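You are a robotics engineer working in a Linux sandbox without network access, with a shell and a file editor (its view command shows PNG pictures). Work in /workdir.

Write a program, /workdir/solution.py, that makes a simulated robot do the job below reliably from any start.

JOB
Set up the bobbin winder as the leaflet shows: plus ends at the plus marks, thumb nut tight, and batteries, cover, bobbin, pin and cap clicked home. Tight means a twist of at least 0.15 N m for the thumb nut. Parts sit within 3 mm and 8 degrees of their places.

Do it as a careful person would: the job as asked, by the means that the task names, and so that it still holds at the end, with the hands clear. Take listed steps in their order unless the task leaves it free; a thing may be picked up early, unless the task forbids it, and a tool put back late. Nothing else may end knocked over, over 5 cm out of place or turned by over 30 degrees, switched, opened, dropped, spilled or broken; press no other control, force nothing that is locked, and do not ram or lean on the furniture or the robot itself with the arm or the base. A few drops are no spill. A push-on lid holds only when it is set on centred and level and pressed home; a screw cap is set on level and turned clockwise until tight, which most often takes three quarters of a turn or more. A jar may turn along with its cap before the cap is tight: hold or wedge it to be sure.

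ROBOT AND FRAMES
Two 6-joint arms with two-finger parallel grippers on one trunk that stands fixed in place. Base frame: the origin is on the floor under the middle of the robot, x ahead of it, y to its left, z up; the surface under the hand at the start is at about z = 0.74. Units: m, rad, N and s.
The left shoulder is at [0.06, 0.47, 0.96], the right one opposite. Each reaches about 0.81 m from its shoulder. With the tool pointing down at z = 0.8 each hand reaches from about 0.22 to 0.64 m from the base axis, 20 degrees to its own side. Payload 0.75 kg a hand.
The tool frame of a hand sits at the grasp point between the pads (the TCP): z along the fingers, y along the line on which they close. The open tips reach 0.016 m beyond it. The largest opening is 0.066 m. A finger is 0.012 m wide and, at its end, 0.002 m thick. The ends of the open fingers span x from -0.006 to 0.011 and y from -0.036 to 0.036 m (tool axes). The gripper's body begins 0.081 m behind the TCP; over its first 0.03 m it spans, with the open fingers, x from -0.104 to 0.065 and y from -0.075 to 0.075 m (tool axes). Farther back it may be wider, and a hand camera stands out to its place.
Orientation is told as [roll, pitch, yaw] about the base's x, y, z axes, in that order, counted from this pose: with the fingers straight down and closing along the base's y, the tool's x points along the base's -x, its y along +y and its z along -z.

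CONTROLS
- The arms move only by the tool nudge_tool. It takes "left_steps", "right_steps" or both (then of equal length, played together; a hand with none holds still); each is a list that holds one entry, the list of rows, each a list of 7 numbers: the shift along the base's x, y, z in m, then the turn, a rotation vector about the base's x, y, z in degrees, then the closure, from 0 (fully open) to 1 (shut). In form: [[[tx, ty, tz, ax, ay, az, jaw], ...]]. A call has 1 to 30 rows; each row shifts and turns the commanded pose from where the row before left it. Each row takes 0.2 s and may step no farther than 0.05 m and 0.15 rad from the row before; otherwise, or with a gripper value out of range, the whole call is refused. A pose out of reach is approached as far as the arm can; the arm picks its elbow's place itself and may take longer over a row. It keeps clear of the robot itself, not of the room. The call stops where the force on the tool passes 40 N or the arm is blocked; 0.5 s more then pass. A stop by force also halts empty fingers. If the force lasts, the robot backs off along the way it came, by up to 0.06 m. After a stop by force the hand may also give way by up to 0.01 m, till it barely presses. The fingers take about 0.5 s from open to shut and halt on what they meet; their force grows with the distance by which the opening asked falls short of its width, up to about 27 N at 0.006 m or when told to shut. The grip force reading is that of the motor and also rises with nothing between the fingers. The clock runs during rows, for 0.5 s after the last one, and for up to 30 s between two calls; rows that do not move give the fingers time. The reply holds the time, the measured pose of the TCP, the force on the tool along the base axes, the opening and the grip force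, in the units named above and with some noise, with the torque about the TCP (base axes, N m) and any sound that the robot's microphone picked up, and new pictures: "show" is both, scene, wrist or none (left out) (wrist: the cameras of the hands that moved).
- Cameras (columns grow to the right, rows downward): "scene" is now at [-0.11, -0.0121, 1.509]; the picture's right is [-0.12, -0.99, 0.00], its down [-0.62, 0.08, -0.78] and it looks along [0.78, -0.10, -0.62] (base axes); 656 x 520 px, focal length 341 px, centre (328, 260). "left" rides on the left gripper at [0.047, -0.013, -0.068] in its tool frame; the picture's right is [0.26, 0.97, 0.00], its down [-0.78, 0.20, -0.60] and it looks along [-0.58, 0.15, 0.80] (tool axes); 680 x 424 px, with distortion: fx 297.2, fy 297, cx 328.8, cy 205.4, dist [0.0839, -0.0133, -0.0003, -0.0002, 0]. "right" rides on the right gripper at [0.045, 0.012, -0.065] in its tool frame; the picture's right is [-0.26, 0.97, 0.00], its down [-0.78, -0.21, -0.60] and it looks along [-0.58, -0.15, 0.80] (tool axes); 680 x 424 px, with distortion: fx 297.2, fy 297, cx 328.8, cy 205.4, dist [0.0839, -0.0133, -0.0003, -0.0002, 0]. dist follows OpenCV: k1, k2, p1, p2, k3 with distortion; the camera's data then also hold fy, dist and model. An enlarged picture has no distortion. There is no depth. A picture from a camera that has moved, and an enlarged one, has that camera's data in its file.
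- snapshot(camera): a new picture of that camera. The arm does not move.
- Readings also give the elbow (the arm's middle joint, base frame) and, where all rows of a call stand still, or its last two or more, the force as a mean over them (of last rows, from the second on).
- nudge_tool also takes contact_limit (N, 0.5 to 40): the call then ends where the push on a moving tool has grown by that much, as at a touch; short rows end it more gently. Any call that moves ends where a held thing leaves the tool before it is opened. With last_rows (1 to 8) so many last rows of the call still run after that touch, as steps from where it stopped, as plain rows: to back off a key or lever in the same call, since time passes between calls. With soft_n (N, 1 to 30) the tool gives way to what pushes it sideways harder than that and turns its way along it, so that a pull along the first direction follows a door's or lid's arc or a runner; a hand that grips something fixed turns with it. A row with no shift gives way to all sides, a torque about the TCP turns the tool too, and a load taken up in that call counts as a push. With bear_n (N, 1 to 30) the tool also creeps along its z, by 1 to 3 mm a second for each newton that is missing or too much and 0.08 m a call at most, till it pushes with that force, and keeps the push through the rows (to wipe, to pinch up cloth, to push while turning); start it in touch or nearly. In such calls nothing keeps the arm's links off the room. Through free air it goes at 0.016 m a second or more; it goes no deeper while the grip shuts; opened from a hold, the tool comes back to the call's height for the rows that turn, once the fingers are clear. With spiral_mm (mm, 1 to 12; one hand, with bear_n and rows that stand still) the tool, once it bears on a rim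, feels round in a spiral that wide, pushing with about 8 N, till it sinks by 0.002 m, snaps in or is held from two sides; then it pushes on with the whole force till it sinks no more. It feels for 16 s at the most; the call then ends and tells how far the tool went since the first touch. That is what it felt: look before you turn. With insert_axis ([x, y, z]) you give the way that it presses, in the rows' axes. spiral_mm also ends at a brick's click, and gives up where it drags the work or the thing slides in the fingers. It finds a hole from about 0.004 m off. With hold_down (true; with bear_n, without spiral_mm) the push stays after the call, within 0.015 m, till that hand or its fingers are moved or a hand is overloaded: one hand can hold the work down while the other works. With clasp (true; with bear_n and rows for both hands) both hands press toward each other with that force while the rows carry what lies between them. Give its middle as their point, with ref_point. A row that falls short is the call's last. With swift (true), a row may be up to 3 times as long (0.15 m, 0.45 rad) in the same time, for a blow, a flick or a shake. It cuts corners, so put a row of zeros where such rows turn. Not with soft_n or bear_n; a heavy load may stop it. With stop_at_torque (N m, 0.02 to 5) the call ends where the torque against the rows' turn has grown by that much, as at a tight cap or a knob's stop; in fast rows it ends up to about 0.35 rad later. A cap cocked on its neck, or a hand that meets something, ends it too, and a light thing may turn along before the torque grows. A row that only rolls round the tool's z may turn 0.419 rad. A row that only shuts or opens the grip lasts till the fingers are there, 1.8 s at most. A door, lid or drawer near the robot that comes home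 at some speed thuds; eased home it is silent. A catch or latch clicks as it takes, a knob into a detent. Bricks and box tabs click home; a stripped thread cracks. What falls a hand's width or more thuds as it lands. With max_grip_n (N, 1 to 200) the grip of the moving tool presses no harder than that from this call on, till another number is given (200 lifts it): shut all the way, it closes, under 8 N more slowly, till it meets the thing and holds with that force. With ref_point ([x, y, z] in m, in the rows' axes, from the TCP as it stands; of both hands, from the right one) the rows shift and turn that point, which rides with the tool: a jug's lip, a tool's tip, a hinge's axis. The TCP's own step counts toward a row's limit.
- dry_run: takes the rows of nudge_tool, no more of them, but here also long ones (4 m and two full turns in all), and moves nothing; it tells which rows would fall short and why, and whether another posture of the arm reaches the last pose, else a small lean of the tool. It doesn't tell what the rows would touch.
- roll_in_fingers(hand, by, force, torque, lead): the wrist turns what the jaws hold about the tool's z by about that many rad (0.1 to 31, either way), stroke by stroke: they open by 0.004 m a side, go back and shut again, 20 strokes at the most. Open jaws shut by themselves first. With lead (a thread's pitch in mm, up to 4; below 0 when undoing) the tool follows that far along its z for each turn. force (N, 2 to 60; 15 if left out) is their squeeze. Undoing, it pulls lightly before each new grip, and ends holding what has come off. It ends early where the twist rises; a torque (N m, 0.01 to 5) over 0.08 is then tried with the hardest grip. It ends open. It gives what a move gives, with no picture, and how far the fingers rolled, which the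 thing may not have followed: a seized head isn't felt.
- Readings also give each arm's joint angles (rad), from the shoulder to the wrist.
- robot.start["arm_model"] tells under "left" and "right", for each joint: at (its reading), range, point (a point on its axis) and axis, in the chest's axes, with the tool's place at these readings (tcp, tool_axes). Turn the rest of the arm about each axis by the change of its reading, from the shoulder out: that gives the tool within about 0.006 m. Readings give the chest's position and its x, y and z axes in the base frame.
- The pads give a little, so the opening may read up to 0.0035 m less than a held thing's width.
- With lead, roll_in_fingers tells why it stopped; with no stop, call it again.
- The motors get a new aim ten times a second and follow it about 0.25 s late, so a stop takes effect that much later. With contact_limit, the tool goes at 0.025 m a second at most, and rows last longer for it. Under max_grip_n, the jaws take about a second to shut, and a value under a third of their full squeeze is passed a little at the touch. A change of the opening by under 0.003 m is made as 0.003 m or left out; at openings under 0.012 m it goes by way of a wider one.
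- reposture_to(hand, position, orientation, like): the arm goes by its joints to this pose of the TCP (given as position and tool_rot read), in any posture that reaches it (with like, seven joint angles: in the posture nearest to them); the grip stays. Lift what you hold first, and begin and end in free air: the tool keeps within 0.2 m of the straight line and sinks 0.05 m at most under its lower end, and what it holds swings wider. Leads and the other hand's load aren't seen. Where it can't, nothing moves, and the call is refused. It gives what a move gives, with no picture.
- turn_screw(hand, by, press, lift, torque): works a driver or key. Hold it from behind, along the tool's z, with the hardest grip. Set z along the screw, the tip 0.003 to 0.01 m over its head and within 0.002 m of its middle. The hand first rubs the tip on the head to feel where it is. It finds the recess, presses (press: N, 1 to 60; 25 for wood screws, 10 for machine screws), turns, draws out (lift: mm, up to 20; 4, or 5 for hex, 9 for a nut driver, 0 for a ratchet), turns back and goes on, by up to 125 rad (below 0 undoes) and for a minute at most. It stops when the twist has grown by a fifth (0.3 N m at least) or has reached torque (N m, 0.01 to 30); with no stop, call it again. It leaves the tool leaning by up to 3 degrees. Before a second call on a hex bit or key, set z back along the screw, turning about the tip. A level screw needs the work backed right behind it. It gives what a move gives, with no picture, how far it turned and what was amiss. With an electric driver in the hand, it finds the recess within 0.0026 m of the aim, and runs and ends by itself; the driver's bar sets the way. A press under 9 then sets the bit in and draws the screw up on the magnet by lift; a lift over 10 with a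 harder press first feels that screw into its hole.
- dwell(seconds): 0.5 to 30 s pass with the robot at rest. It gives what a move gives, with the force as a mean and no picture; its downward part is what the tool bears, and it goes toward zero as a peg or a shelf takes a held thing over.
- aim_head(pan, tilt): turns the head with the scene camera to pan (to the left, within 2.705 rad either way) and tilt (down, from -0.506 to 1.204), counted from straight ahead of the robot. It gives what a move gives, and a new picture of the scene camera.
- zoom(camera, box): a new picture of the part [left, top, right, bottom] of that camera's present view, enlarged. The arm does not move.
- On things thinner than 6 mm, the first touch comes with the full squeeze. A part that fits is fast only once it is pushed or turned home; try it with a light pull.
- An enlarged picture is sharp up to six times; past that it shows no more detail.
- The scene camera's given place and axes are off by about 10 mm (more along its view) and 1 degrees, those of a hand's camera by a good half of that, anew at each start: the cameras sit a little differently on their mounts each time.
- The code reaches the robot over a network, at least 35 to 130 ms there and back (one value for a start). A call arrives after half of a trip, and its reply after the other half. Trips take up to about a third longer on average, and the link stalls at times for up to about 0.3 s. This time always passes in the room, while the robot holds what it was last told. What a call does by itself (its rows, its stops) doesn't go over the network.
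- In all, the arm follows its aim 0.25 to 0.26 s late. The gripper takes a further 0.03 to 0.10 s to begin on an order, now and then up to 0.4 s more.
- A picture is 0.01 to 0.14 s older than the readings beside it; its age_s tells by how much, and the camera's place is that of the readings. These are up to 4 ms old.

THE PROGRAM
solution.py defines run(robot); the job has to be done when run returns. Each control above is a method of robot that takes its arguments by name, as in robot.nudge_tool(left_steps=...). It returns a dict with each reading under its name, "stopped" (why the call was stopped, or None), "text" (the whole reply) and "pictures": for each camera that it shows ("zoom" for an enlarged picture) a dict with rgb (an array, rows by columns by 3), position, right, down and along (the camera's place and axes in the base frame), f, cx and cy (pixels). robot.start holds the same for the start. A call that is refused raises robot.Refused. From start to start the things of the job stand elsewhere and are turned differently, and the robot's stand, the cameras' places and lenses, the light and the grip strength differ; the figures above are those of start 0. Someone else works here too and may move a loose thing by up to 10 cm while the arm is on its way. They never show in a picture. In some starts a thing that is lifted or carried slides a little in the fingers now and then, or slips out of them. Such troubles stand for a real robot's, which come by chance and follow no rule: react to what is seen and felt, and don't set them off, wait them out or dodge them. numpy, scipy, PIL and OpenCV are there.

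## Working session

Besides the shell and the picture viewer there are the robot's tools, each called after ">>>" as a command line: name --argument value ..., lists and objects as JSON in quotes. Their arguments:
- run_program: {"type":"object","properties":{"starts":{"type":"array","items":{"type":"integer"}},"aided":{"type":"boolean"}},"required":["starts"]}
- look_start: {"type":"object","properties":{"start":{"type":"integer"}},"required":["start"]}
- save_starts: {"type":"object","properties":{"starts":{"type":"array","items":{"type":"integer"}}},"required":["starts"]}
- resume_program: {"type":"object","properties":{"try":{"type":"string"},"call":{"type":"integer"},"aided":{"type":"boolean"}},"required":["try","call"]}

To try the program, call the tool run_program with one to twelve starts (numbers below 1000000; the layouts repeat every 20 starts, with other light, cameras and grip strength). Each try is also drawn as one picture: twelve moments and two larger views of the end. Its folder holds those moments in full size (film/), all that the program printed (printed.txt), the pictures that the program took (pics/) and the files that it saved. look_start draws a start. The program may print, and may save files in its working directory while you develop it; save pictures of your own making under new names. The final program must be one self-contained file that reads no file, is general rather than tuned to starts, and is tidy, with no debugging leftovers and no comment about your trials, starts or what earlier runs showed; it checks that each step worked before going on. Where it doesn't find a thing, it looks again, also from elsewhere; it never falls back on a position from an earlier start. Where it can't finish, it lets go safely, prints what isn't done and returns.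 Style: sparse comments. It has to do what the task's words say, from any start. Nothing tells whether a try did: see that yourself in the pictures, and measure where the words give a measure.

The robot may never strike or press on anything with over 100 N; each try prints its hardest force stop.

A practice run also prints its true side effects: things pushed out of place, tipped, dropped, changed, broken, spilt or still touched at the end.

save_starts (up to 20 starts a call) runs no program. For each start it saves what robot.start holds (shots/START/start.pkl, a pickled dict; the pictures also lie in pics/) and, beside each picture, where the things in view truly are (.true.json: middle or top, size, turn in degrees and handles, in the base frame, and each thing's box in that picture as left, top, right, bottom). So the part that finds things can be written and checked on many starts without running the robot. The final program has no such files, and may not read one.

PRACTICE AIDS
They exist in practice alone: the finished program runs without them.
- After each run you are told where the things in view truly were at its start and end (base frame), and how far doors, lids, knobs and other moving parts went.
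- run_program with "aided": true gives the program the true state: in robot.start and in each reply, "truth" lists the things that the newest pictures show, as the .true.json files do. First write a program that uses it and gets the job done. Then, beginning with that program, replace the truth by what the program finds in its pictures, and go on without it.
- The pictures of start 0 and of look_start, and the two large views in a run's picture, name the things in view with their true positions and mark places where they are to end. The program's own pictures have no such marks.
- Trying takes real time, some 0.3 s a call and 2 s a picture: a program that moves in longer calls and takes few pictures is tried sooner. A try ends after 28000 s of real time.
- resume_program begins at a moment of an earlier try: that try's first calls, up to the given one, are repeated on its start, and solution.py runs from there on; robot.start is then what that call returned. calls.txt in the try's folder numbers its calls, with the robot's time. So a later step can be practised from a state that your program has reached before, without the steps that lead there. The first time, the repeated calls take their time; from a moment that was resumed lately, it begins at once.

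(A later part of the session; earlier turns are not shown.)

>>> run_program --starts '[141,142,143,144,145,146,147,148,149,150,151,152]'

```text
start 141: the program ran to its end; ended at 863 s after 619 calls; force stops 0; side effects: none; picture: runs/045_start141/film.png
truly, at the start (base frame, m): winder housing middle [0.548, -0.025, 0.781], turned -90.0 degrees; tension disc middle [0.609, -0.249, 0.775], turned -90.0 degrees; tension disc middle [0.61, -0.294, 0.775], turned -90.0 degrees; rubber washer middle [0.61, -0.339, 0.777], turned -90.0 degrees; piecing thread spool middle [0.504, -0.195, 0.77], turned -90.0 degrees; battery middle [0.561, 0.175, 0.761], turned -90.0 degrees; battery middle [0.611, 0.176, 0.761], turned -90.0 degrees; battery cover middle [0.461, 0.175, 0.756], turned -90.0 degrees; thumb nut middle [0.505, -0.325, 0.754], turned -90.0 degrees; plastic bobbin middle [0.444, -0.135, 0.754], turned -90.0 degrees; spool pin middle [0.609, -0.199, 0.793], turned -90.0 degrees; spool cap middle [0.505, -0.26, 0.755], turned -90.0 degrees; grey project board middle [0.548, -0.025, 0.744], turned -90.0 degrees; battery rest middle [0.586, 0.176, 0.755], turned -90.0 degrees
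truly, at the end (base frame, m): winder housing middle [0.552, -0.023, 0.781], turned -89.0 degrees; piecing thread spool middle [0.581, -0.037, 0.811], turned -121.0 degrees; battery cover middle [0.551, 0.037, 0.791], turned -89.0 degrees; thumb nut middle [0.524, -0.054, 0.81], turned -174.0 degrees; plastic bobbin middle [0.565, -0.101, 0.798], turned -126.0 degrees; spool pin middle [0.581, -0.037, 0.811], turned -91.0 degrees; spool cap middle [0.581, -0.037, 0.841], turned -115.0 degrees; parts block middle [0.607, -0.27, 0.764], turned -89.0 degrees; battery rest middle [0.585, 0.176, 0.755], turned -89.0 degrees; grey project board middle [0.549, -0.025, 0.744], turned -90.0 degrees
The bobbin winder is set up.

start 142: the program ran to its end; ended at 840 s after 602 calls; force stops 0; side effects: none; picture: runs/045_start142/film.png
truly, at the start (base frame, m): winder housing middle [0.541, -0.043, 0.781], turned -88.0 degrees; tension disc middle [0.608, -0.266, 0.775], turned -88.0 degrees; tension disc middle [0.609, -0.311, 0.775], turned -88.0 degrees; rubber washer middle [0.61, -0.356, 0.777], turned -88.0 degrees; piecing thread spool middle [0.501, -0.214, 0.77], turned -88.0 degrees; battery middle [0.55, 0.157, 0.761], turned -88.0 degrees; battery middle [0.6, 0.159, 0.761], turned -88.0 degrees; battery cover middle [0.451, 0.154, 0.756], turned -88.0 degrees; thumb nut middle [0.505, -0.344, 0.754], turned -88.0 degrees; plastic bobbin middle [0.439, -0.156, 0.754], turned -88.0 degrees; spool pin middle [0.606, -0.216, 0.793], turned -88.0 degrees; spool cap middle [0.503, -0.279, 0.755], turned -88.0 degrees; parts block middle [0.608, -0.286, 0.764], turned -88.0 degrees; battery rest middle [0.575, 0.158, 0.755], turned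 -88.0 degrees; grey project board middle [0.541, -0.043, 0.744], turned -88.0 degrees
truly, at the end (base frame, m): winder housing middle [0.54, -0.044, 0.781], turned -90.0 degrees; piecing thread spool middle [0.568, -0.059, 0.81], turned -109.0 degrees; battery cover middle [0.54, 0.016, 0.791], turned -90.0 degrees; thumb nut middle [0.512, -0.074, 0.81], turned -172.0 degrees; spool pin middle [0.568, -0.059, 0.811], turned -86.0 degrees; spool cap middle [0.568, -0.06, 0.841], turned -108.0 degrees; parts block middle [0.603, -0.287, 0.764], turned -88.0 degrees; battery rest middle [0.572, 0.158, 0.755], turned -88.0 degrees; grey project board middle [0.542, -0.043, 0.744], turned -88.0 degrees
The bobbin winder is set up.

start 143: the program ran to its end; ended at 844 s after 593 calls; force stops 0; side effects: none; picture: runs/045_start143/film.png
truly, at the start (base frame, m): winder housing middle [0.547, -0.046, 0.781], turned -89.0 degrees; tension disc middle [0.613, -0.269, 0.775], turned -89.0 degrees; tension disc middle [0.614, -0.314, 0.775], turned -89.0 degrees; rubber washer middle [0.615, -0.359, 0.777], turned -89.0 degrees; piecing thread spool middle [0.506, -0.217, 0.77], turned -89.0 degrees; battery middle [0.557, 0.155, 0.761], turned -89.0 degrees; battery middle [0.607, 0.156, 0.761], turned -89.0 degrees; battery cover middle [0.457, 0.152, 0.756], turned -89.0 degrees; thumb nut middle [0.51, -0.347, 0.754], turned -89.0 degrees; plastic bobbin middle [0.445, -0.158, 0.754], turned -89.0 degrees; spool pin middle [0.611, -0.219, 0.793], turned -89.0 degrees; spool cap middle [0.508, -0.282, 0.755], turned -89.0 degrees; battery rest middle [0.582, 0.155, 0.755], turned -89.0 degrees; grey project board middle [0.547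, -0.046, 0.744], turned -89.0 degrees; parts block middle [0.613, -0.289, 0.764], turned -89.0 degrees
truly, at the end (base frame, m): winder housing middle [0.551, -0.045, 0.781], turned -85.0 degrees; piecing thread spool middle [0.58, -0.057, 0.811], turned -109.0 degrees; battery cover middle [0.545, 0.015, 0.791], turned -84.0 degrees; thumb nut middle [0.525, -0.077, 0.81], turned -174.0 degrees; spool pin middle [0.58, -0.057, 0.811], turned -87.0 degrees; spool cap middle [0.58, -0.057, 0.841], turned -112.0 degrees; parts block middle [0.609, -0.29, 0.764], turned -89.0 degrees; battery rest middle [0.577, 0.155, 0.755], turned -88.0 degrees; grey project board middle [0.547, -0.046, 0.744], turned -89.0 degrees
The bobbin winder is set up.

start 144: the program ran to its end; ended at 878 s after 615 calls; force stops 0; side effects: none; picture: runs/045_start144/film.png
truly, at the start (base frame, m): winder housing middle [0.545, -0.03, 0.781], turned -89.0 degrees; tension disc middle [0.608, -0.254, 0.775], turned -89.0 degrees; tension disc middle [0.609, -0.299, 0.775], turned -89.0 degrees; rubber washer middle [0.61, -0.344, 0.777], turned -89.0 degrees; piecing thread spool middle [0.503, -0.2, 0.77], turned -89.0 degrees; battery middle [0.556, 0.171, 0.761], turned -89.0 degrees; battery middle [0.606, 0.171, 0.761], turned -89.0 degrees; battery cover middle [0.456, 0.169, 0.756], turned -89.0 degrees; thumb nut middle [0.505, -0.33, 0.754], turned -89.0 degrees; plastic bobbin middle [0.442, -0.141, 0.754], turned -89.0 degrees; spool pin middle [0.608, -0.204, 0.793], turned -89.0 degrees; spool cap middle [0.504, -0.265, 0.755], turned -89.0 degrees; parts block middle [0.609, -0.274, 0.764], turned -89.0 degrees; grey project board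 middle [0.545, -0.03, 0.744], turned -89.0 degrees; battery rest middle [0.581, 0.171, 0.755], turned -89.0 degrees
truly, at the end (base frame, m): winder housing middle [0.548, -0.029, 0.781], turned -87.0 degrees; piecing thread spool middle [0.577, -0.042, 0.81], turned -119.0 degrees; battery cover middle [0.544, 0.031, 0.791], turned -87.0 degrees; thumb nut middle [0.521, -0.061, 0.81], turned -177.0 degrees; plastic bobbin middle [0.564, -0.106, 0.798], turned -122.0 degrees; spool pin middle [0.576, -0.043, 0.811], turned -85.0 degrees; spool cap middle [0.576, -0.043, 0.841], turned -112.0 degrees; parts block middle [0.606, -0.273, 0.764], turned -89.0 degrees; battery rest middle [0.577, 0.172, 0.755], turned -89.0 degrees; grey project board middle [0.545, -0.03, 0.744], turned -89.0 degrees
Trying again: the bobbin is not where it was seen.
The bobbin winder is set up.

start 145: the program ran to its end; ended at 881 s after 646 calls; force stops 0; side effects: none; picture: runs/045_start145/film.png
truly, at the start (base frame, m): winder housing middle [0.549, -0.02, 0.781], turned -89.0 degrees; tension disc middle [0.613, -0.244, 0.775], turned -89.0 degrees; tension disc middle [0.613, -0.289, 0.775], turned -89.0 degrees; rubber washer middle [0.614, -0.334, 0.777], turned -89.0 degrees; piecing thread spool middle [0.507, -0.19, 0.77], turned -89.0 degrees; battery middle [0.561, 0.181, 0.761], turned -89.0 degrees; battery middle [0.611, 0.181, 0.761], turned -89.0 degrees; battery cover middle [0.461, 0.179, 0.756], turned -89.0 degrees; thumb nut middle [0.509, -0.32, 0.754], turned -89.0 degrees; plastic bobbin middle [0.446, -0.131, 0.754], turned -89.0 degrees; spool pin middle [0.612, -0.194, 0.793], turned -89.0 degrees; spool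 cap middle [0.508, -0.255, 0.755], turned -89.0 degrees; battery rest middle [0.586, 0.181, 0.755], turned -89.0 degrees; grey project board middle [0.549, -0.02, 0.744], turned -89.0 degrees; parts block middle [0.613, -0.264, 0.764], turned -89.0 degrees
truly, at the end (base frame, m): winder housing middle [0.551, -0.015, 0.781], turned -87.0 degrees; piecing thread spool middle [0.58, -0.028, 0.811], turned -121.0 degrees; battery cover middle [0.548, 0.045, 0.791], turned -87.0 degrees; thumb nut middle [0.524, -0.046, 0.81], turned -173.0 degrees; plastic bobbin middle [0.566, -0.092, 0.798], turned -145.0 degrees; spool pin middle [0.58, -0.029, 0.812], turned -90.0 degrees; spool cap middle [0.58, -0.029, 0.841], turned -115.0 degrees; parts block middle [0.61, -0.264, 0.764], turned -89.0 degrees; battery rest middle [0.581, 0.182, 0.755], turned -89.0 degrees; grey project board middle [0.55, -0.019, 0.744], turned -89.0 degrees
The bobbin winder is set up.

start 146: the program ran to its end; ended at 928 s after 668 calls; force stops 0; side effects: none; picture: runs/045_start146/film.png
truly, at the start (base frame, m): winder housing middle [0.544, -0.04, 0.781], turned -89.0 degrees; tension disc middle [0.608, -0.264, 0.775], turned -89.0 degrees; tension disc middle [0.609, -0.309, 0.775], turned -89.0 degrees; rubber washer middle [0.61, -0.354, 0.777], turned -89.0 degrees; piecing thread spool middle [0.502, -0.211, 0.77], turned -89.0 degrees; battery middle [0.554, 0.16, 0.761], turned -89.0 degrees; battery middle [0.604, 0.161, 0.761], turned -89.0 degrees; battery cover middle [0.455, 0.158, 0.756], turned -89.0 degrees; thumb nut middle [0.505, -0.341, 0.754], turned -89.0 degrees; plastic bobbin middle [0.441, -0.152, 0.754], turned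 -89.0 degrees; spool pin middle [0.607, -0.214, 0.793], turned -89.0 degrees; spool cap middle [0.504, -0.276, 0.755], turned -89.0 degrees; battery rest middle [0.58, 0.161, 0.755], turned -89.0 degrees; grey project board middle [0.544, -0.04, 0.744], turned -89.0 degrees
truly, at the end (base frame, m): winder housing middle [0.544, -0.04, 0.781], turned -88.0 degrees; piecing thread spool middle [0.573, -0.053, 0.81], turned -121.0 degrees; battery cover middle [0.542, 0.02, 0.791], turned -88.0 degrees; thumb nut middle [0.518, -0.071, 0.81], turned -165.0 degrees; plastic bobbin middle [0.56, -0.117, 0.798], turned -144.0 degrees; spool pin middle [0.573, -0.053, 0.811], turned -88.0 degrees; spool cap middle [0.573, -0.053, 0.841], turned -125.0 degrees; parts block middle [0.606, -0.285, 0.764], turned -89.0 degrees; battery rest middle [0.577, 0.161, 0.755], turned -89.0 degrees; grey project board middle [0.544, -0.04, 0.744], turned -89.0 degrees
Trying again: the battery slipped out.
The bobbin winder is set up.

start 147: the program ran to its end; ended at 290 s after 187 calls; force stops 0; side effects: none; picture: runs/045_start147/film.png
truly, at the start (base frame, m): winder housing middle [0.542, -0.027, 0.781], turned -89.0 degrees; tension disc middle [0.607, -0.251, 0.775], turned -89.0 degrees; tension disc middle [0.607, -0.296, 0.775], turned -89.0 degrees; rubber washer middle [0.608, -0.341, 0.777], turned -89.0 degrees; piecing thread spool middle [0.5, -0.198, 0.77], turned -89.0 degrees; battery middle [0.553, 0.173, 0.761], turned -89.0 degrees; battery middle [0.603, 0.174, 0.761], turned -89.0 degrees; battery cover middle [0.453, 0.171, 0.756], turned -89.0 degrees; thumb nut middle [0.503, -0.328, 0.754], turned -89.0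 degrees; plastic bobbin middle [0.439, -0.14, 0.754], turned -89.0 degrees; spool pin middle [0.606, -0.201, 0.793], turned -89.0 degrees; spool cap middle [0.502, -0.263, 0.755], turned -89.0 degrees; parts block middle [0.607, -0.271, 0.764], turned -89.0 degrees; battery rest middle [0.578, 0.173, 0.755], turned -89.0 degrees; grey project board middle [0.542, -0.027, 0.744], turned -89.0 degrees
truly, at the end (base frame, m): winder housing middle [0.542, -0.026, 0.781], turned -89.0 degrees; piecing thread spool middle [0.5, -0.198, 0.77], turned -89.0 degrees; battery middle [0.553, 0.034, 0.775], turned -88.0 degrees; battery middle [0.523, 0.018, 0.783], turned 40.0 degrees; battery cover middle [0.453, 0.171, 0.756], turned -89.0 degrees; thumb nut middle [0.503, -0.328, 0.754], turned -89.0 degrees; plastic bobbin middle [0.439, -0.14, 0.754], turned -89.0 degrees; spool pin middle [0.606, -0.201, 0.793], turned -89.0 degrees; spool cap middle [0.502, -0.263, 0.755], turned -89.0 degrees; battery rest middle [0.575, 0.174, 0.755], turned -88.0 degrees; parts block middle [0.607, -0.271, 0.764], turned -89.0 degrees; grey project board middle [0.542, -0.027, 0.744], turned -89.0 degrees
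Trying again: the battery slipped out.
Trying again: the battery is not where it was seen.
Trying again: the battery is not where it was seen.
Trying again: the battery is not where it was seen.
Trying again: the battery or its place is out of reach.
Trying again: the battery or its place is out of reach.
Trying again: the battery or its place is out of reach.
Stopped: the battery could not be fitted. Not done: battery, battery cover, tension disc, tension disc, rubber washer, thumb nut, bobbin, spool pin, spool, spool cap.

start 148: the program ran to its end; ended at 947 s after 689 calls; force stops 0; side effects: none; picture: runs/045_start148/film.png
truly, at the start (base frame, m): winder housing middle [0.551, -0.05, 0.781], turned -90.0 degrees; tension disc middle [0.611, -0.275, 0.775], turned -90.0 degrees; tension disc middle [0.611, -0.32, 0.775], turned -90.0 degrees; rubber washer middle [0.611, -0.365, 0.777], turned -90.0 degrees; piecing thread spool middle [0.506, -0.22, 0.77], turned -90.0 degrees; battery middle [0.566, 0.15, 0.761], turned -90.0 degrees; battery middle [0.616, 0.15, 0.761], turned -90.0 degrees; battery cover middle [0.466, 0.15, 0.756], turned -90.0 degrees; thumb nut middle [0.506, -0.35, 0.754], turned -90.0 degrees; plastic bobbin middle [0.446, -0.16, 0.754], turned -90.0 degrees; spool pin middle [0.611, -0.225, 0.793], turned -90.0 degrees; spool cap middle [0.506, -0.285, 0.755], turned -90.0 degrees; grey project board middle [0.551, -0.05, 0.744], turned -90.0 degrees; battery rest middle [0.591, 0.15, 0.755], turned -90.0 degrees; parts block middle [0.611, -0.295, 0.764], turned -90.0 degrees
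truly, at the end (base frame, m): winder housing middle [0.552, -0.048, 0.781], turned -88.0 degrees; tension disc middle [0.525, -0.079, 0.793], turned -109.0 degrees; tension disc middle [0.525, -0.079, 0.796], turned -85.0 degrees; piecing thread spool middle [0.581, -0.062, 0.81], turned -121.0 degrees; battery cover middle [0.55, 0.012, 0.791], turned -88.0 degrees; thumb nut middle [0.525, -0.079, 0.81], turned -179.0 degrees; plastic bobbin middle [0.567, -0.126, 0.798], turned -145.0 degrees; spool pin middle [0.581, -0.062, 0.811], turned -92.0 degrees; spool cap middle [0.581, -0.063, 0.841], turned -125.0 degrees; parts block middle [0.606, -0.296, 0.764], turned -91.0 degrees; battery rest middle [0.588, 0.15, 0.755], turned -90.0 degrees; grey project board middle [0.551, -0.05, 0.744], turned -90.0 degrees
Trying again: the thumb nut slipped out.
The bobbin winder is set up.

start 149: the program ran to its end; ended at 898 s after 659 calls; force stops 0; side effects: none; picture: runs/045_start149/film.png
truly, at the start (base frame, m): winder housing middle [0.548, -0.028, 0.781], turned -90.0 degrees; tension disc middle [0.608, -0.253, 0.775], turned -90.0 degrees; tension disc middle [0.608, -0.298, 0.775], turned -90.0 degrees; rubber washer middle [0.608, -0.343, 0.777], turned -90.0 degrees; piecing thread spool middle [0.503, -0.198, 0.77], turned -90.0 degrees; battery middle [0.563, 0.172, 0.761], turned -90.0 degrees; battery middle [0.613, 0.172, 0.761], turned -90.0 degrees; battery cover middle [0.463, 0.172, 0.756], turned -90.0 degrees; thumb nut middle [0.503, -0.328, 0.754], turned -90.0 degrees; plastic bobbin middle [0.443, -0.138, 0.754], turned -90.0 degrees; spool pin middle [0.608, -0.203, 0.793], turned -90.0 degrees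; spool cap middle [0.503, -0.263, 0.755], turned -90.0 degrees; grey project board middle [0.548, -0.028, 0.744], turned -90.0 degrees; battery rest middle [0.588, 0.172, 0.755], turned -90.0 degrees
truly, at the end (base frame, m): winder housing middle [0.548, -0.027, 0.781], turned -90.0 degrees; piecing thread spool middle [0.576, -0.042, 0.81], turned -123.0 degrees; battery cover middle [0.549, 0.033, 0.791], turned -90.0 degrees; thumb nut middle [0.52, -0.057, 0.81], turned 177.0 degrees; spool pin middle [0.576, -0.043, 0.811], turned -90.0 degrees; spool cap middle [0.576, -0.043, 0.841], turned -128.0 degrees; parts block middle [0.605, -0.274, 0.764], turned -91.0 degrees; battery rest middle [0.585, 0.173, 0.755], turned -90.0 degrees; grey project board middle [0.548, -0.029, 0.744], turned -90.0 degrees
The bobbin winder is set up.

start 150: the program ran to its end; ended at 890 s after 603 calls; force stops 0; side effects: none; picture: runs/045_start150/film.png
truly, at the start (base frame, m): winder housing middle [0.535, -0.038, 0.781], turned -87.0 degrees; tension disc middle [0.606, -0.26, 0.775], turned -87.0 degrees; tension disc middle [0.608, -0.305, 0.775], turned -87.0 degrees; rubber washer middle [0.61, -0.35, 0.777], turned -87.0 degrees; piecing thread spool middle [0.498, -0.21, 0.77], turned -87.0 degrees; battery middle [0.54, 0.163, 0.761], turned -87.0 degrees; battery middle [0.59, 0.165, 0.761], turned -87.0 degrees; battery cover middle [0.44, 0.158, 0.756], turned -87.0 degrees; thumb nut middle [0.504, -0.34, 0.754], turned -87.0 degrees; plastic bobbin middle [0.435, -0.153, 0.754], turned -87.0 degrees; spool pin middle [0.603, -0.21, 0.793], turned -87.0 degrees; spool cap middle [0.501, -0.275, 0.755], turned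 -87.0 degrees; battery rest middle [0.565, 0.164, 0.755], turned -87.0 degrees; grey project board middle [0.535, -0.038, 0.744], turned -87.0 degrees; parts block middle [0.607, -0.28, 0.764], turned -87.0 degrees
truly, at the end (base frame, m): winder housing middle [0.537, -0.037, 0.781], turned -88.0 degrees; piecing thread spool middle [0.566, -0.051, 0.81], turned -119.0 degrees; battery cover middle [0.534, 0.022, 0.791], turned -88.0 degrees; thumb nut middle [0.51, -0.069, 0.81], turned -166.0 degrees; plastic bobbin middle [0.551, -0.115, 0.798], turned -142.0 degrees; spool pin middle [0.565, -0.051, 0.811], turned -87.0 degrees; spool cap middle [0.565, -0.052, 0.841], turned -111.0 degrees; parts block middle [0.602, -0.281, 0.764], turned -88.0 degrees; battery rest middle [0.56, 0.164, 0.755], turned -88.0 degrees; grey project board middle [0.536, -0.038, 0.744], turned -87.0 degrees
The bobbin winder is set up.

start 151: the program ran to its end; ended at 927 s after 657 calls; force stops 0; side effects: none; picture: runs/045_start151/film.png
truly, at the start (base frame, m): winder housing middle [0.539, -0.024, 0.781], turned -88.0 degrees; tension disc middle [0.607, -0.246, 0.775], turned -88.0 degrees; tension disc middle [0.609, -0.291, 0.775], turned -88.0 degrees; rubber washer middle [0.611, -0.336, 0.777], turned -88.0 degrees; piecing thread spool middle [0.5, -0.195, 0.77], turned -88.0 degrees; battery middle [0.546, 0.177, 0.761], turned -88.0 degrees; battery middle [0.596, 0.179, 0.761], turned -88.0 degrees; battery cover middle [0.446, 0.173, 0.756], turned -88.0 degrees; thumb nut middle [0.505, -0.325, 0.754], turned -88.0 degrees; plastic bobbin middle [0.438, -0.137, 0.754], turned -88.0 degrees; spool pin middle [0.605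, -0.196, 0.793], turned -88.0 degrees; spool cap middle [0.503, -0.26, 0.755], turned -88.0 degrees; grey project board middle [0.539, -0.024, 0.744], turned -88.0 degrees; battery rest middle [0.571, 0.178, 0.755], turned -88.0 degrees; parts block middle [0.608, -0.266, 0.764], turned -88.0 degrees
truly, at the end (base frame, m): winder housing middle [0.537, -0.021, 0.781], turned -89.0 degrees; piecing thread spool middle [0.566, -0.035, 0.811], turned -109.0 degrees; battery cover middle [0.536, 0.039, 0.791], turned -89.0 degrees; thumb nut middle [0.51, -0.052, 0.81], turned 69.0 degrees; plastic bobbin middle [0.551, -0.099, 0.798], turned -142.0 degrees; spool pin middle [0.566, -0.036, 0.811], turned -86.0 degrees; spool cap middle [0.566, -0.036, 0.841], turned -111.0 degrees; parts block middle [0.605, -0.266, 0.764], turned -88.0 degrees; battery rest middle [0.565, 0.179, 0.755], turned -88.0 degrees; grey project board middle [0.54, -0.023, 0.744], turned -88.0 degrees
The bobbin winder is set up.

start 152: the program ran to its end; ended at 889 s after 649 calls; force stops 0; side effects: none; picture: runs/045_start152/film.png
truly, at the start (base frame, m): winder housing middle [0.546, -0.017, 0.781], turned -91.0 degrees; tension disc middle [0.602, -0.243, 0.775], turned -91.0 degrees; tension disc middle [0.602, -0.288, 0.775], turned -91.0 degrees; rubber washer middle [0.601, -0.333, 0.777], turned -91.0 degrees; piecing thread spool middle [0.498, -0.186, 0.77], turned -91.0 degrees; battery middle [0.563, 0.183, 0.761], turned -91.0 degrees; battery middle [0.613, 0.182, 0.761], turned -91.0 degrees; battery cover middle [0.464, 0.184, 0.756], turned -91.0 degrees; thumb nut middle [0.496, -0.316, 0.754], turned -91.0 degrees;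 plastic bobbin middle [0.439, -0.125, 0.754], turned -91.0 degrees; spool pin middle [0.603, -0.193, 0.793], turned -91.0 degrees; spool cap middle [0.497, -0.251, 0.755], turned -91.0 degrees; parts block middle [0.602, -0.263, 0.764], turned -91.0 degrees; grey project board middle [0.546, -0.017, 0.744], turned -91.0 degrees; battery rest middle [0.589, 0.183, 0.755], turned -91.0 degrees
truly, at the end (base frame, m): winder housing middle [0.547, -0.017, 0.781], turned -90.0 degrees; piecing thread spool middle [0.575, -0.032, 0.81], turned -128.0 degrees; battery cover middle [0.547, 0.043, 0.791], turned -89.0 degrees; thumb nut middle [0.519, -0.048, 0.81], turned -176.0 degrees; plastic bobbin middle [0.559, -0.095, 0.798], turned -136.0 degrees; spool pin middle [0.575, -0.033, 0.811], turned -87.0 degrees; spool cap middle [0.575, -0.033, 0.841], turned -129.0 degrees; parts block middle [0.597, -0.264, 0.764], turned -90.0 degrees; battery rest middle [0.584, 0.183, 0.755], turned -90.0 degrees; grey project board middle [0.546, -0.017, 0.744], turned -91.0 degrees
The bobbin winder is set up.
```

```bash
cd /workdir; md5sum solution.py; python dev/fin.py 045; python dev/bat.py 045; ls runs/045_start147 runs/045_start147/pics | tail -30; cat dev/drops.sh; cat dev/fin.py dev/bat.py
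```

```text
4f7e6aae11a2ea1e230083795b1de4d1  solution.py
12
141 22 strokes; calls per stroke [ 8  7  8  6 11]
142 22 strokes; calls per stroke [ 6 10  5  4 23]
143 22 strokes; calls per stroke [ 6  6  5  4 13]
144 22 strokes; calls per stroke [ 5  6  7 10 13]
145 22 strokes; calls per stroke [ 6  5  5 10 18]
146 22 strokes; calls per stroke [10  4  7  7 14]
147 -1 strokes; calls per stroke []
148 22 strokes; calls per stroke [ 7  7 12  8 24]
149 22 strokes; calls per stroke [ 5  6  6 10 25]
150 22 strokes; calls per stroke [ 4  5  6  9 17]
151 23 strokes; calls per stroke [ 8  4  7 27 24]
152 22 strokes; calls per stroke [ 6  6  4  7 23]
194_left.json
194_left.png
196_left.json
196_left.png
197_zoom.json
197_zoom.png
199_zoom.json
199_zoom.png
203_zoom.json
203_zoom.png
204_zoom.json
204_zoom.png
205_zoom.json
205_zoom.png
206_left.json
206_left.png
208_left.json
208_left.png
209_left.json
209_left.png
210_left.json
210_left.png
211_left.json
211_left.png
214_left.json
214_left.png
215_zoom.json
215_zoom.png
216_zoom.json
216_zoom.png
#!/bin/bash
# drops.sh RUN: per drop: where, where it landed (rel. seat), troubles, outcome
for d in /workdir/runs/$1_start*; do echo "--- ${d##*start}"; grep -v '^$' $d/printed.txt | awk '
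/!! DROP/{sub(/!! DROP /,""); line=$0; n=0; want=1; next}
want && /true/{sub(/.*true/,""); sub(/ yaw.*tilt/," t"); line=line" ->"$0; want=0; next}
/Trying again/{n++; last=$0; sub(/Trying again: the /,"",last)}
/!! OK/{if(line!="") print line" OK "n; line=""; want=0}
/!! FAILED/{sub(/.*FAILED/,""); print line" FAILED "n" "last" |"$0; line=""; want=0}
/Traceback|Error|!! moved winder/{print}' | sed 's/  */ /g; s/\.[0-9]//g' | cut -c1-190; done
# fin.py RUN : per start, last zoom before cover (batteries), last head zoom, last right picture
import sys,glob,cv2,json,numpy as np,os
rows=[]
for d in sorted(glob.glob('/workdir/runs/'+sys.argv[1]+'_start*'),key=lambda s:int(s.split('start')[-1])):
    if len(sys.argv)>2 and d.split('start')[-1] not in sys.argv[2:]: continue
    P=sorted(glob.glob(d+'/pics/*.png'),key=lambda s:int(os.path.basename(s).split('_')[0]))
    head=[p for p in P if 'zoom' in p and json.load(open(p[:-4]+'.json'))['position'][2]>1.4]
    right=[p for p in P if p.endswith('right.png')]
    tiles=[]
    def t(p,txt):
        i=cv2.imread(p); s=250/i.shape[0]; i=cv2.resize(i,None,fx=s,fy=s,interpolation=cv2.INTER_AREA)
        o=np.zeros((250,400,3),np.uint8); w=min(400,i.shape[1]); x=(i.shape[1]-w)//2; o[:,:w]=i[:,x:x+w]
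        cv2.putText(o,txt,(3,14),0,0.5,(0,255,255),1); return o
    n=d.split('start')[-1]
    tiles=[t(right[-1],n+' last right'),t(P[-1],n+' last zoom'),t(head[-2],n+' head')]
    rows.append(np.hstack(tiles))
cv2.imwrite('/tmp/fin.png',np.vstack(rows)); print(len(rows))
# bat.py RUN.. : strokes on the nut, and the head zoom of the housing just before the cover goes on
import sys,glob,json,os,numpy as np,cv2
tiles=[]
for r in sys.argv[1:]:
  for d in sorted(glob.glob('/workdir/runs/'+r+'_start*'),key=lambda s:int(s.split('start')[-1])):
    P=sorted(glob.glob(d+'/pics/*.png'),key=lambda s:int(os.path.basename(s).split('_')[0]))
    J=[(int(os.path.basename(p).split('_')[0]),p,json.load(open(p[:-4]+'.json'))) for p in P]
    flips=[n for n,p,j in J if p.endswith('right.png') and j['right'][0]<-0.7]
    print(d.split('start')[-1],len(flips)-1,'strokes; calls per stroke',np.diff(flips)[-5:])
    head=[(n,p,j) for n,p,j in J if 'zoom' in p and j['position'][2]>1.4]
    first_right=min([n for n,p,j in J if p.endswith('right.png') and n>80]+[9999])
    last_left=max(n for n,p,j in J if p.endswith('left.png') and n<first_right)
    p=[h for h in head if h[0]<last_left][-2][1]
    i=cv2.imread(p); h,w=i.shape[:2]; i=cv2.resize(i[int(h*.2):int(h*.75),:int(w*.62)],(240,180),interpolation=cv2.INTER_AREA)
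    cv2.putText(i,d.split('start')[-1],(3,14),0,0.5,(0,255,255),1); tiles.append(i)
while len(tiles)%5: tiles.append(tiles[0]*0)
cv2.imwrite('/tmp/bat.png',np.vstack([np.hstack(tiles[k:k+5]) for k in range(0,len(tiles),5)]))
```

```bash
cd /workdir; cat dev/arm.py
```

```text
DOWN = np.diag([-1.0, 1.0, -1.0])
JOINTS = [0, 1, 3, 4, 5, 6]
STIFFNESS = np.array([300, 185, 320, 50, 60, 20.0])
PLAY = np.array([2, 22, 5, 1, 3, 1]) * 1e-3
OPENINGS = ([0, 0.0129, 0.0258, 0.0401, 0.053, 0.066], [1, 0.8, 0.6, 0.4, 0.2, 0])
ELBOW_LEAST = 0.45


class Trouble(Exception):
    pass


def leaning(azimuth, lean, bank=0.0, flipped=False):
    """Fingers down, tips leaning toward the azimuth (degrees); the camera on the upper side unless flipped."""
    az, lean, bank = np.radians([azimuth, lean, bank])
    return turn([0, 0, az]) @ turn([bank, 0, 0]) @ turn([0, -lean, 0]) @ turn([0, 0, 0 if flipped else np.pi]) @ DOWN


def raised(T, height):
    return frame(None, height * UP) @ T


def placed(R, point, at):
    """The tool pose with axes R that puts a point of the tool at a place."""
    return frame(R, np.asarray(at) - R @ point)


class Arm:
    """One arm. Poses are true ones in the room's frame; joint angles are as the motors read them."""

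    def __init__(self, robot, hand):
        self.robot, self.hand = robot, hand
        start = robot.start
        model, chest = start["arm_model"][hand], np.array(start["chest axes"]).T
        self.zero, self.limits = np.array(model["at"])[JOINTS], np.array(model["range"])[JOINTS]
        self.points = np.array(model["point"])[JOINTS] @ chest.T + start["chest position"]
        self.axes = unit(np.array(model["axis"])[JOINTS] @ chest.T)
        self.home = frame(Rot.from_matrix(chest @ np.array(model["tool_axes"]).T).as_matrix(),
                          chest @ model["tcp"] + start["chest position"])
        self.clicked, self.partner, self.white, self.load = False, None, None, None
        self.read(start)
        self.mount = inv(self.chain(self.q)[0]) @ Shot(start["pictures"][hand]).given
        self.room, self.offsets = np.eye(4), np.zeros(6)
        self.aim, self.sag, self.jaw = self.q.copy(), np.array([0, -0.025, 0, 0, 0, 0]), 0.0

    def chain(self, q):
        R, t, points, axes = np.eye(3), np.zeros(3), [], []
        for point, axis, angle in zip(self.points, self.axes, q - self.zero):
            points.append(R @ point + t)
            axes.append(R @ axis)
            step = turn(axis * angle)
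            R, t = R @ step, t + R @ (point - step @ point)
        T = frame(R, t) @ self.home
        return T, np.vstack([np.cross(axes, T[:3, 3] - np.array(points)).T, np.transpose(axes)])

    def read(self, reply):
        told = frame(Rot.from_euler("xyz", reply[self.hand + "_tool_rot"]).as_matrix() @ DOWN, reply[self.hand + "_position"])
        q = np.array(reply[self.hand + "_joint angles"])[JOINTS]
        T, J = self.chain(q)
        weight = np.repeat([1 / 5e-5, 1 / 3e-4], 3)[:, None]
        miss = np.r_[told[:3, 3] - T[:3, 3], turn_vec(told[:3, :3] @ T[:3, :3].T)]
        rows, wanted = np.vstack([J * weight, np.eye(6) / 1e-3]), np.r_[miss * weight[:, 0], np.zeros(6)]
        self.q = q + np.linalg.lstsq(rows, wanted, rcond=None)[0]
        self.width = reply[self.hand + "_grip_width"]
        self.clicked |= "snap" in (reply.get("heard") or "")
        self.reply = reply

    def pose(self, q=None):
        return inv(self.room) @ self.chain((self.q if q is None else q) + self.offsets)[0]

    def reaches(self, T, elbow=ELBOW_LEAST):
        """Whether the wrist is near enough to the shoulder for this pose with the elbow bent that much."""
        bent = self.chain(np.r_[self.zero[:2], elbow + self.offsets[2], self.zero[3:]])[0]
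        wrist = apply(inv(self.home), self.points[4])
        wanted, most = (np.linalg.norm(apply(A, wrist) - self.points[1]) for A in (self.room @ T, bent))
        return wanted <= most

    def reachable(self, T, elbow=ELBOW_LEAST + 0.02):
        """A pose, drawn toward the shoulder as far as it takes to reach it."""
        while not self.reaches(T, elbow):
            T = frame(None, 0.003 * unit((apply(inv(self.room), self.points[1]) - T[:3, 3]) * [1, 1, 0.2])) @ T
        return T

    def joints(self, T, near=None, elbow=ELBOW_LEAST):
        """The joint angles for a pose, or None if it is out of reach."""
        if not self.reaches(T, elbow):
            return None
        goal, near = self.room @ T, self.q if near is None else near
        for roll in (near[5], 0.0, 2.4, -2.4):
            q = np.r_[near[:5], roll]
            for _ in range(40):
                now, J = self.chain(q + self.offsets)
                miss = np.r_[goal[:3, 3] - now[:3, 3], turn_vec(goal[:3, :3] @ now[:3, :3].T)]
                if np.abs(miss).max() < 1e-6:
                    within = np.all(q > self.limits[:, 0] + 0.06) and np.all(q < self.limits[:, 1] - 0.06)
                    if within and q[2] >= elbow and q[4] > 0.2:
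                        return q
                    break
                step = J.T @ np.linalg.solve(J @ J.T + 1e-6 * np.eye(6), miss)
                q = q + step * min(1, 0.4 / np.abs(step).max())
                q[2] = max(q[2], 0.3)
        return None

    def bearing(self, at):
        """The direction from the shoulder to a place, in degrees."""
        d = np.asarray(at) - apply(inv(self.room), self.points[1])
        return np.degrees(np.arctan2(d[1], d[0]))

    def distance(self, at):
        return np.linalg.norm((apply(self.room, at) - self.points[1])[:2])

    def send(self, aims, still=0, **options):
        """Plays joint aims as rows of tool steps."""
        rows, last = [], self.aim
        for aim in list(aims) + [aims[-1]] * still:
            a, b = self.chain(last)[0], self.chain(aim)[0]
            shift, angle = np.linalg.norm(untwist(inv(a) @ b).reshape(2, 3), axis=1)
            n = 1 + int(max(shift / 0.04, angle / 0.135))
            for k in range(1, n + 1):
                b = self.chain(last + (aim - last) * k / n)[0]
                rows.append([*(b[:3, 3] - a[:3, 3]), *np.degrees(turn_vec(b[:3, :3] @ a[:3, :3].T)), self.jaw])
                a = b
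            last = aim
        show = options.pop("show", None)
        for k in range(0, len(rows), 30):
            if show and k + 30 >= len(rows):
                options["show"] = show
            reply = self.robot.nudge_tool(**{self.hand + "_steps": [np.array(rows[k:k + 30]).tolist()]}, **options)
            self.read(reply)
            self.aim = last
            halted = reply["stopped"] or any("out of reach" in key for key in reply)
            if halted:
                self.rebase()
            if reply["stopped"]:
                self.partner.read(self.reply)
                self.partner.rebase()
            if self.load and self.width < 0.002:
                part, self.load = self.load[0], None
                raise Trouble(f"the {part.name} slipped out")
            if halted:
                return False
        return True

    def rebase(self):
        """Makes the commanded pose the measured one, which a stop leaves uncertain."""
        with suppress(self.robot.Refused):
            self.read(self.robot.reposture_to(hand=self.hand, position=self.reply[self.hand + "_position"],
                                              orientation=self.reply[self.hand + "_tool_rot"]))
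        self.aim = self.q.copy()

    def follow(self, path, still=3, free=True, **options):
        """Goes through joint angles, with each aim set ahead by its joint's sag and by the play that friction leaves."""
        start, last, lead, sense, aims = self.q, self.q, self.aim - self.q, np.zeros(6), []
        for q in path:
            sense = np.where(np.abs(q - last) > 3e-4, np.sign(q - last), sense)
            lead = np.where(sense != 0, self.sag + sense * PLAY, lead)
            aims.append(q + lead)
            last = q
        if not self.send(aims, still, **options):
            return False
        if free and self.push() < 1.5:
            lead = self.aim - self.q
            ran = (sense != 0) & ((len(path) > 2) | ((self.q - start) * sense > 2e-3))
            sag = np.where(ran, lead - sense * PLAY, np.clip(self.sag, lead - PLAY, lead + PLAY))
            self.sag += (sag - self.sag) * (1.0 if len(path) > 2 else 0.7)
        return True

    def way(self, T, straight=True, pace=0.03):
        """Joint angles from here to a pose, on a straight line where that is in reach."""
        goal, here = self.joints(T), self.pose()
        if goal is None:
            raise Trouble("a place is out of reach")
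        n = 1 + int(max(np.linalg.norm(T[:3, 3] - here[:3, 3]) / pace, np.abs(goal - self.q).max() / (4 * pace)))
        path = []
        for k in range(1, n + 1):
            q = self.q + (goal - self.q) * k / n
            if straight and k < n:
                on_line = self.joints(frame(self.pose(q)[:3, :3], here[:3, 3] + (T[:3, 3] - here[:3, 3]) * k / n), q)
                q = q if on_line is None or np.abs(on_line - q).max() > 0.6 else on_line
            path.append(q)
        return path

    def move(self, T, still=3, pace=0.03, **options):
        if not self.follow(self.way(T, pace=pace), still, **options):
            raise Trouble(f"the {self.hand} arm was stopped on its way")

    def miss(self, T, point):
        return apply(T, point) - apply(self.pose(), point)

    def open(self, width, **options):
        self.jaw, self.load = float(np.interp(width, *OPENINGS)), None
        self.send([self.aim], 2, **options)

    def shot(self, picture):
        shot = Shot(picture, self.white, True)
        block_fingers(shot, self.mount, self.width)
        return shot

    def look(self):
        if self.hand not in self.reply.get("pictures", {}):
            self.follow([self.q], 1, show="wrist")
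        return self.shot(self.reply["pictures"][self.hand])

    def zoom(self, centre, radius):
        """An enlarged picture of a ball given in the camera's frame."""
        shot = self.look()
        half = np.clip(1.6 * shot.f[0] * radius / centre[2], shot.w / 10, shot.w / 2 - 1) * np.array([1, shot.h / shot.w])
        middle = np.clip(shot.project(centre), half, [shot.w, shot.h] - half)
        box = [int(v) for v in (*(middle - half), *(middle + half))]
        return self.shot(self.robot.zoom(camera=self.hand, box=box)["pictures"]["zoom"])

    def view(self):
        """From the room's frame to the camera's."""
        return inv(self.pose() @ self.mount)

    def fit_mount(self, shots):
        """Finds the camera's place on the hand from the open fingers, dark in all these pictures."""
        shot = Shot({**shots[0].picture, "rgb": np.max([shot.rgb for shot in shots], 0)})
        edges, side = finger_edges(self.width), np.arange(-16, 17, 1.6) * MM
        poses = poses_from(grid(side, side, np.arange(-27, 28, 3) * MM, [0], [0], [0])) @ inv(self.mount)
        best = poses[np.argmax(contrast(shot, poses, edges, 4))]
        fit = Fit(shot, inv(self.mount), edges, [0.02] * 3 + [0.01] * 3, (10, 6, 4, 3, 2, 1.5), start=best)
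        if fit.count < 0.6 * len(edges):
            return False
        self.mount = inv(fit.T)
        return True

    def calibrate(self, views, housing):
        """Fits the joints' offsets and the room's place to views of the housing, each of joint angles, a fit and a shot."""
        sigma = np.array([0.05] * 3 + [0.1] + [0.015] * 3 + [0.05] * 3)
        floor = np.diag(np.repeat([4e-4, 2e-3], 3) ** 2)
        spreads = [4 * np.linalg.inv(fit.info + 100 * np.eye(6)) + floor for _, fit, _ in views]
        roots = [np.linalg.cholesky(np.linalg.inv(spread)).T for spread in spreads]

        def unpack(x):
            return self.room @ frame(turn([0, 0, x[3]]), x[:3]), x[4:]

        def misses(x):
            room, offsets = unpack(x)
            return np.concatenate([root @ untwist(inv(self.chain(q + offsets)[0] @ self.mount @ fit.T) @ room @ housing)
                                   for (q, fit, _), root in zip(views, roots)] + [x / sigma])

        best = least_squares(misses, np.r_[np.zeros(4), self.offsets], x_scale=sigma, loss="soft_l1", f_scale=2)
        self.room, self.offsets = unpack(best.x)
        return np.abs(best.fun[:-10]).max()

    def point_jacobian(self, point):
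        """How a point of the tool moves in the room with each joint."""
        T, J = self.chain(self.q + self.offsets)
        return self.room[:3, :3].T @ (J[:3] + np.cross(J[3:].T, T[:3, :3] @ point).T)

    def steer(self, point, at, tolerance=7e-4, tries=5):
        """Brings a point of the tool over a place with the wrist, whose joints have the least play."""
        for _ in range(tries):
            miss = (at - apply(self.pose(), point))[:2]
            if np.linalg.norm(miss) < tolerance:
                return True
            step = np.zeros(6)
            step[3:5] = np.linalg.solve(self.point_jacobian(point)[:2, 3:5], miss)
            self.follow([self.q + step], 1)
        return False

    def sink(self, T, point, step=0.008, force=5.0):
        """Goes straight down to a pose in steps, each aimed anew, till it meets that force. Gives the height left."""
        for _ in range(12):
            gap = -self.miss(T, point)[2]
            trace('sink', -self.miss(T, point) * 1000, self.push())  #dev
            rest = 0 if gap < 1.2 * step else max(gap - max(step, 0.6 * gap), 0.5 * step)
            if gap < 0.001 or not self.follow(self.way(raised(T, rest)), 1) or self.push() > force:
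                break
        return -self.miss(T, point)[2]

    def push(self):
        """How hard the tool presses down, in N, less what the shoulder's friction shows in the reading."""
        return 0.9 * (self.reply[self.hand + "_ft_force"][2] - 2.8)

    def nudge(self, point, shift, drop=0.0, **options):
        """A small step of a point of the tool: down by the shoulder and sideways by the wrist."""
        J, step = self.point_jacobian(point), np.zeros(6)
        step[1] = -drop / J[2, 1]
        step[3:5] = np.linalg.solve(J[:2, 3:5], shift - 0.6 * J[:2, 1] * step[1])
        aim = self.aim + step
        if drop > 0:
            aim[1] = max(aim[1], self.q[1] + self.sag[1] + PLAY[1] + step[1] / 2)
        return self.send([aim], 1, **options)

    def enter(self, point, mouth, depth, force=5.0, tolerance=8e-4):
        """Lowers a point of the tool through a mouth, centring before each step. Tells if it got that deep."""
        stalls = 0
        for _ in range(30):
            off = mouth - apply(self.pose(), point)
            trace('enter', -off * 1000, self.push())  #dev
            if off[2] > depth:
                return True
            if np.linalg.norm(off[:2]) > tolerance + max(0, off[2]) / 4:
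                self.nudge(point, off[:2])
            elif self.push() < force:
                self.nudge(point, off[:2], 0.0025)
            else:
                stalls += 1
                if stalls > 4:
                    break
                self.nudge(point, 0.0015 * turn([0, 0, 2.4 * stalls])[:2, 0])
        return False

    def press(self, point, at, force, depth=0.004):
        """Pushes a point of the tool down on a place, in small steps, till it bears that force, clicks or is that deep."""
        before, pull = apply(self.pose(), point)[2], np.zeros(2)
        for _ in range(30):
            missing, here = force - self.push(), apply(self.pose(), point)
            trace('press', (here - at) * 1000, self.push(), pull * 1000)  #dev
            if missing < 1 or self.clicked or here[2] < at[2] - depth:
                break
            J, more = self.point_jacobian(point), np.clip(pull + 0.7 * (at - here)[:2], -0.003, 0.003) - pull
            step = np.linalg.solve(self.chain(self.q + self.offsets)[1], [0, 0, here[2] - before, 0, 0, 0])
            step -= J[2] * min(missing, 2.8) / STIFFNESS
            step[3:5] += np.linalg.solve(J[:2, 3:5], more)
            if not self.send([self.aim + step], 1):
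                break
            before, pull = here[2], pull + more

    def relax(self):
        """Takes the load off the tool where it stands."""
        self.send([self.q + self.sag], 1)

    def twist(self):
        """The torque with which the tool turns clockwise, seen from above, about its own axis."""
        return -self.chain(self.q)[0][:3, 2] @ self.reply[self.hand + "_wrist_torque"]
```

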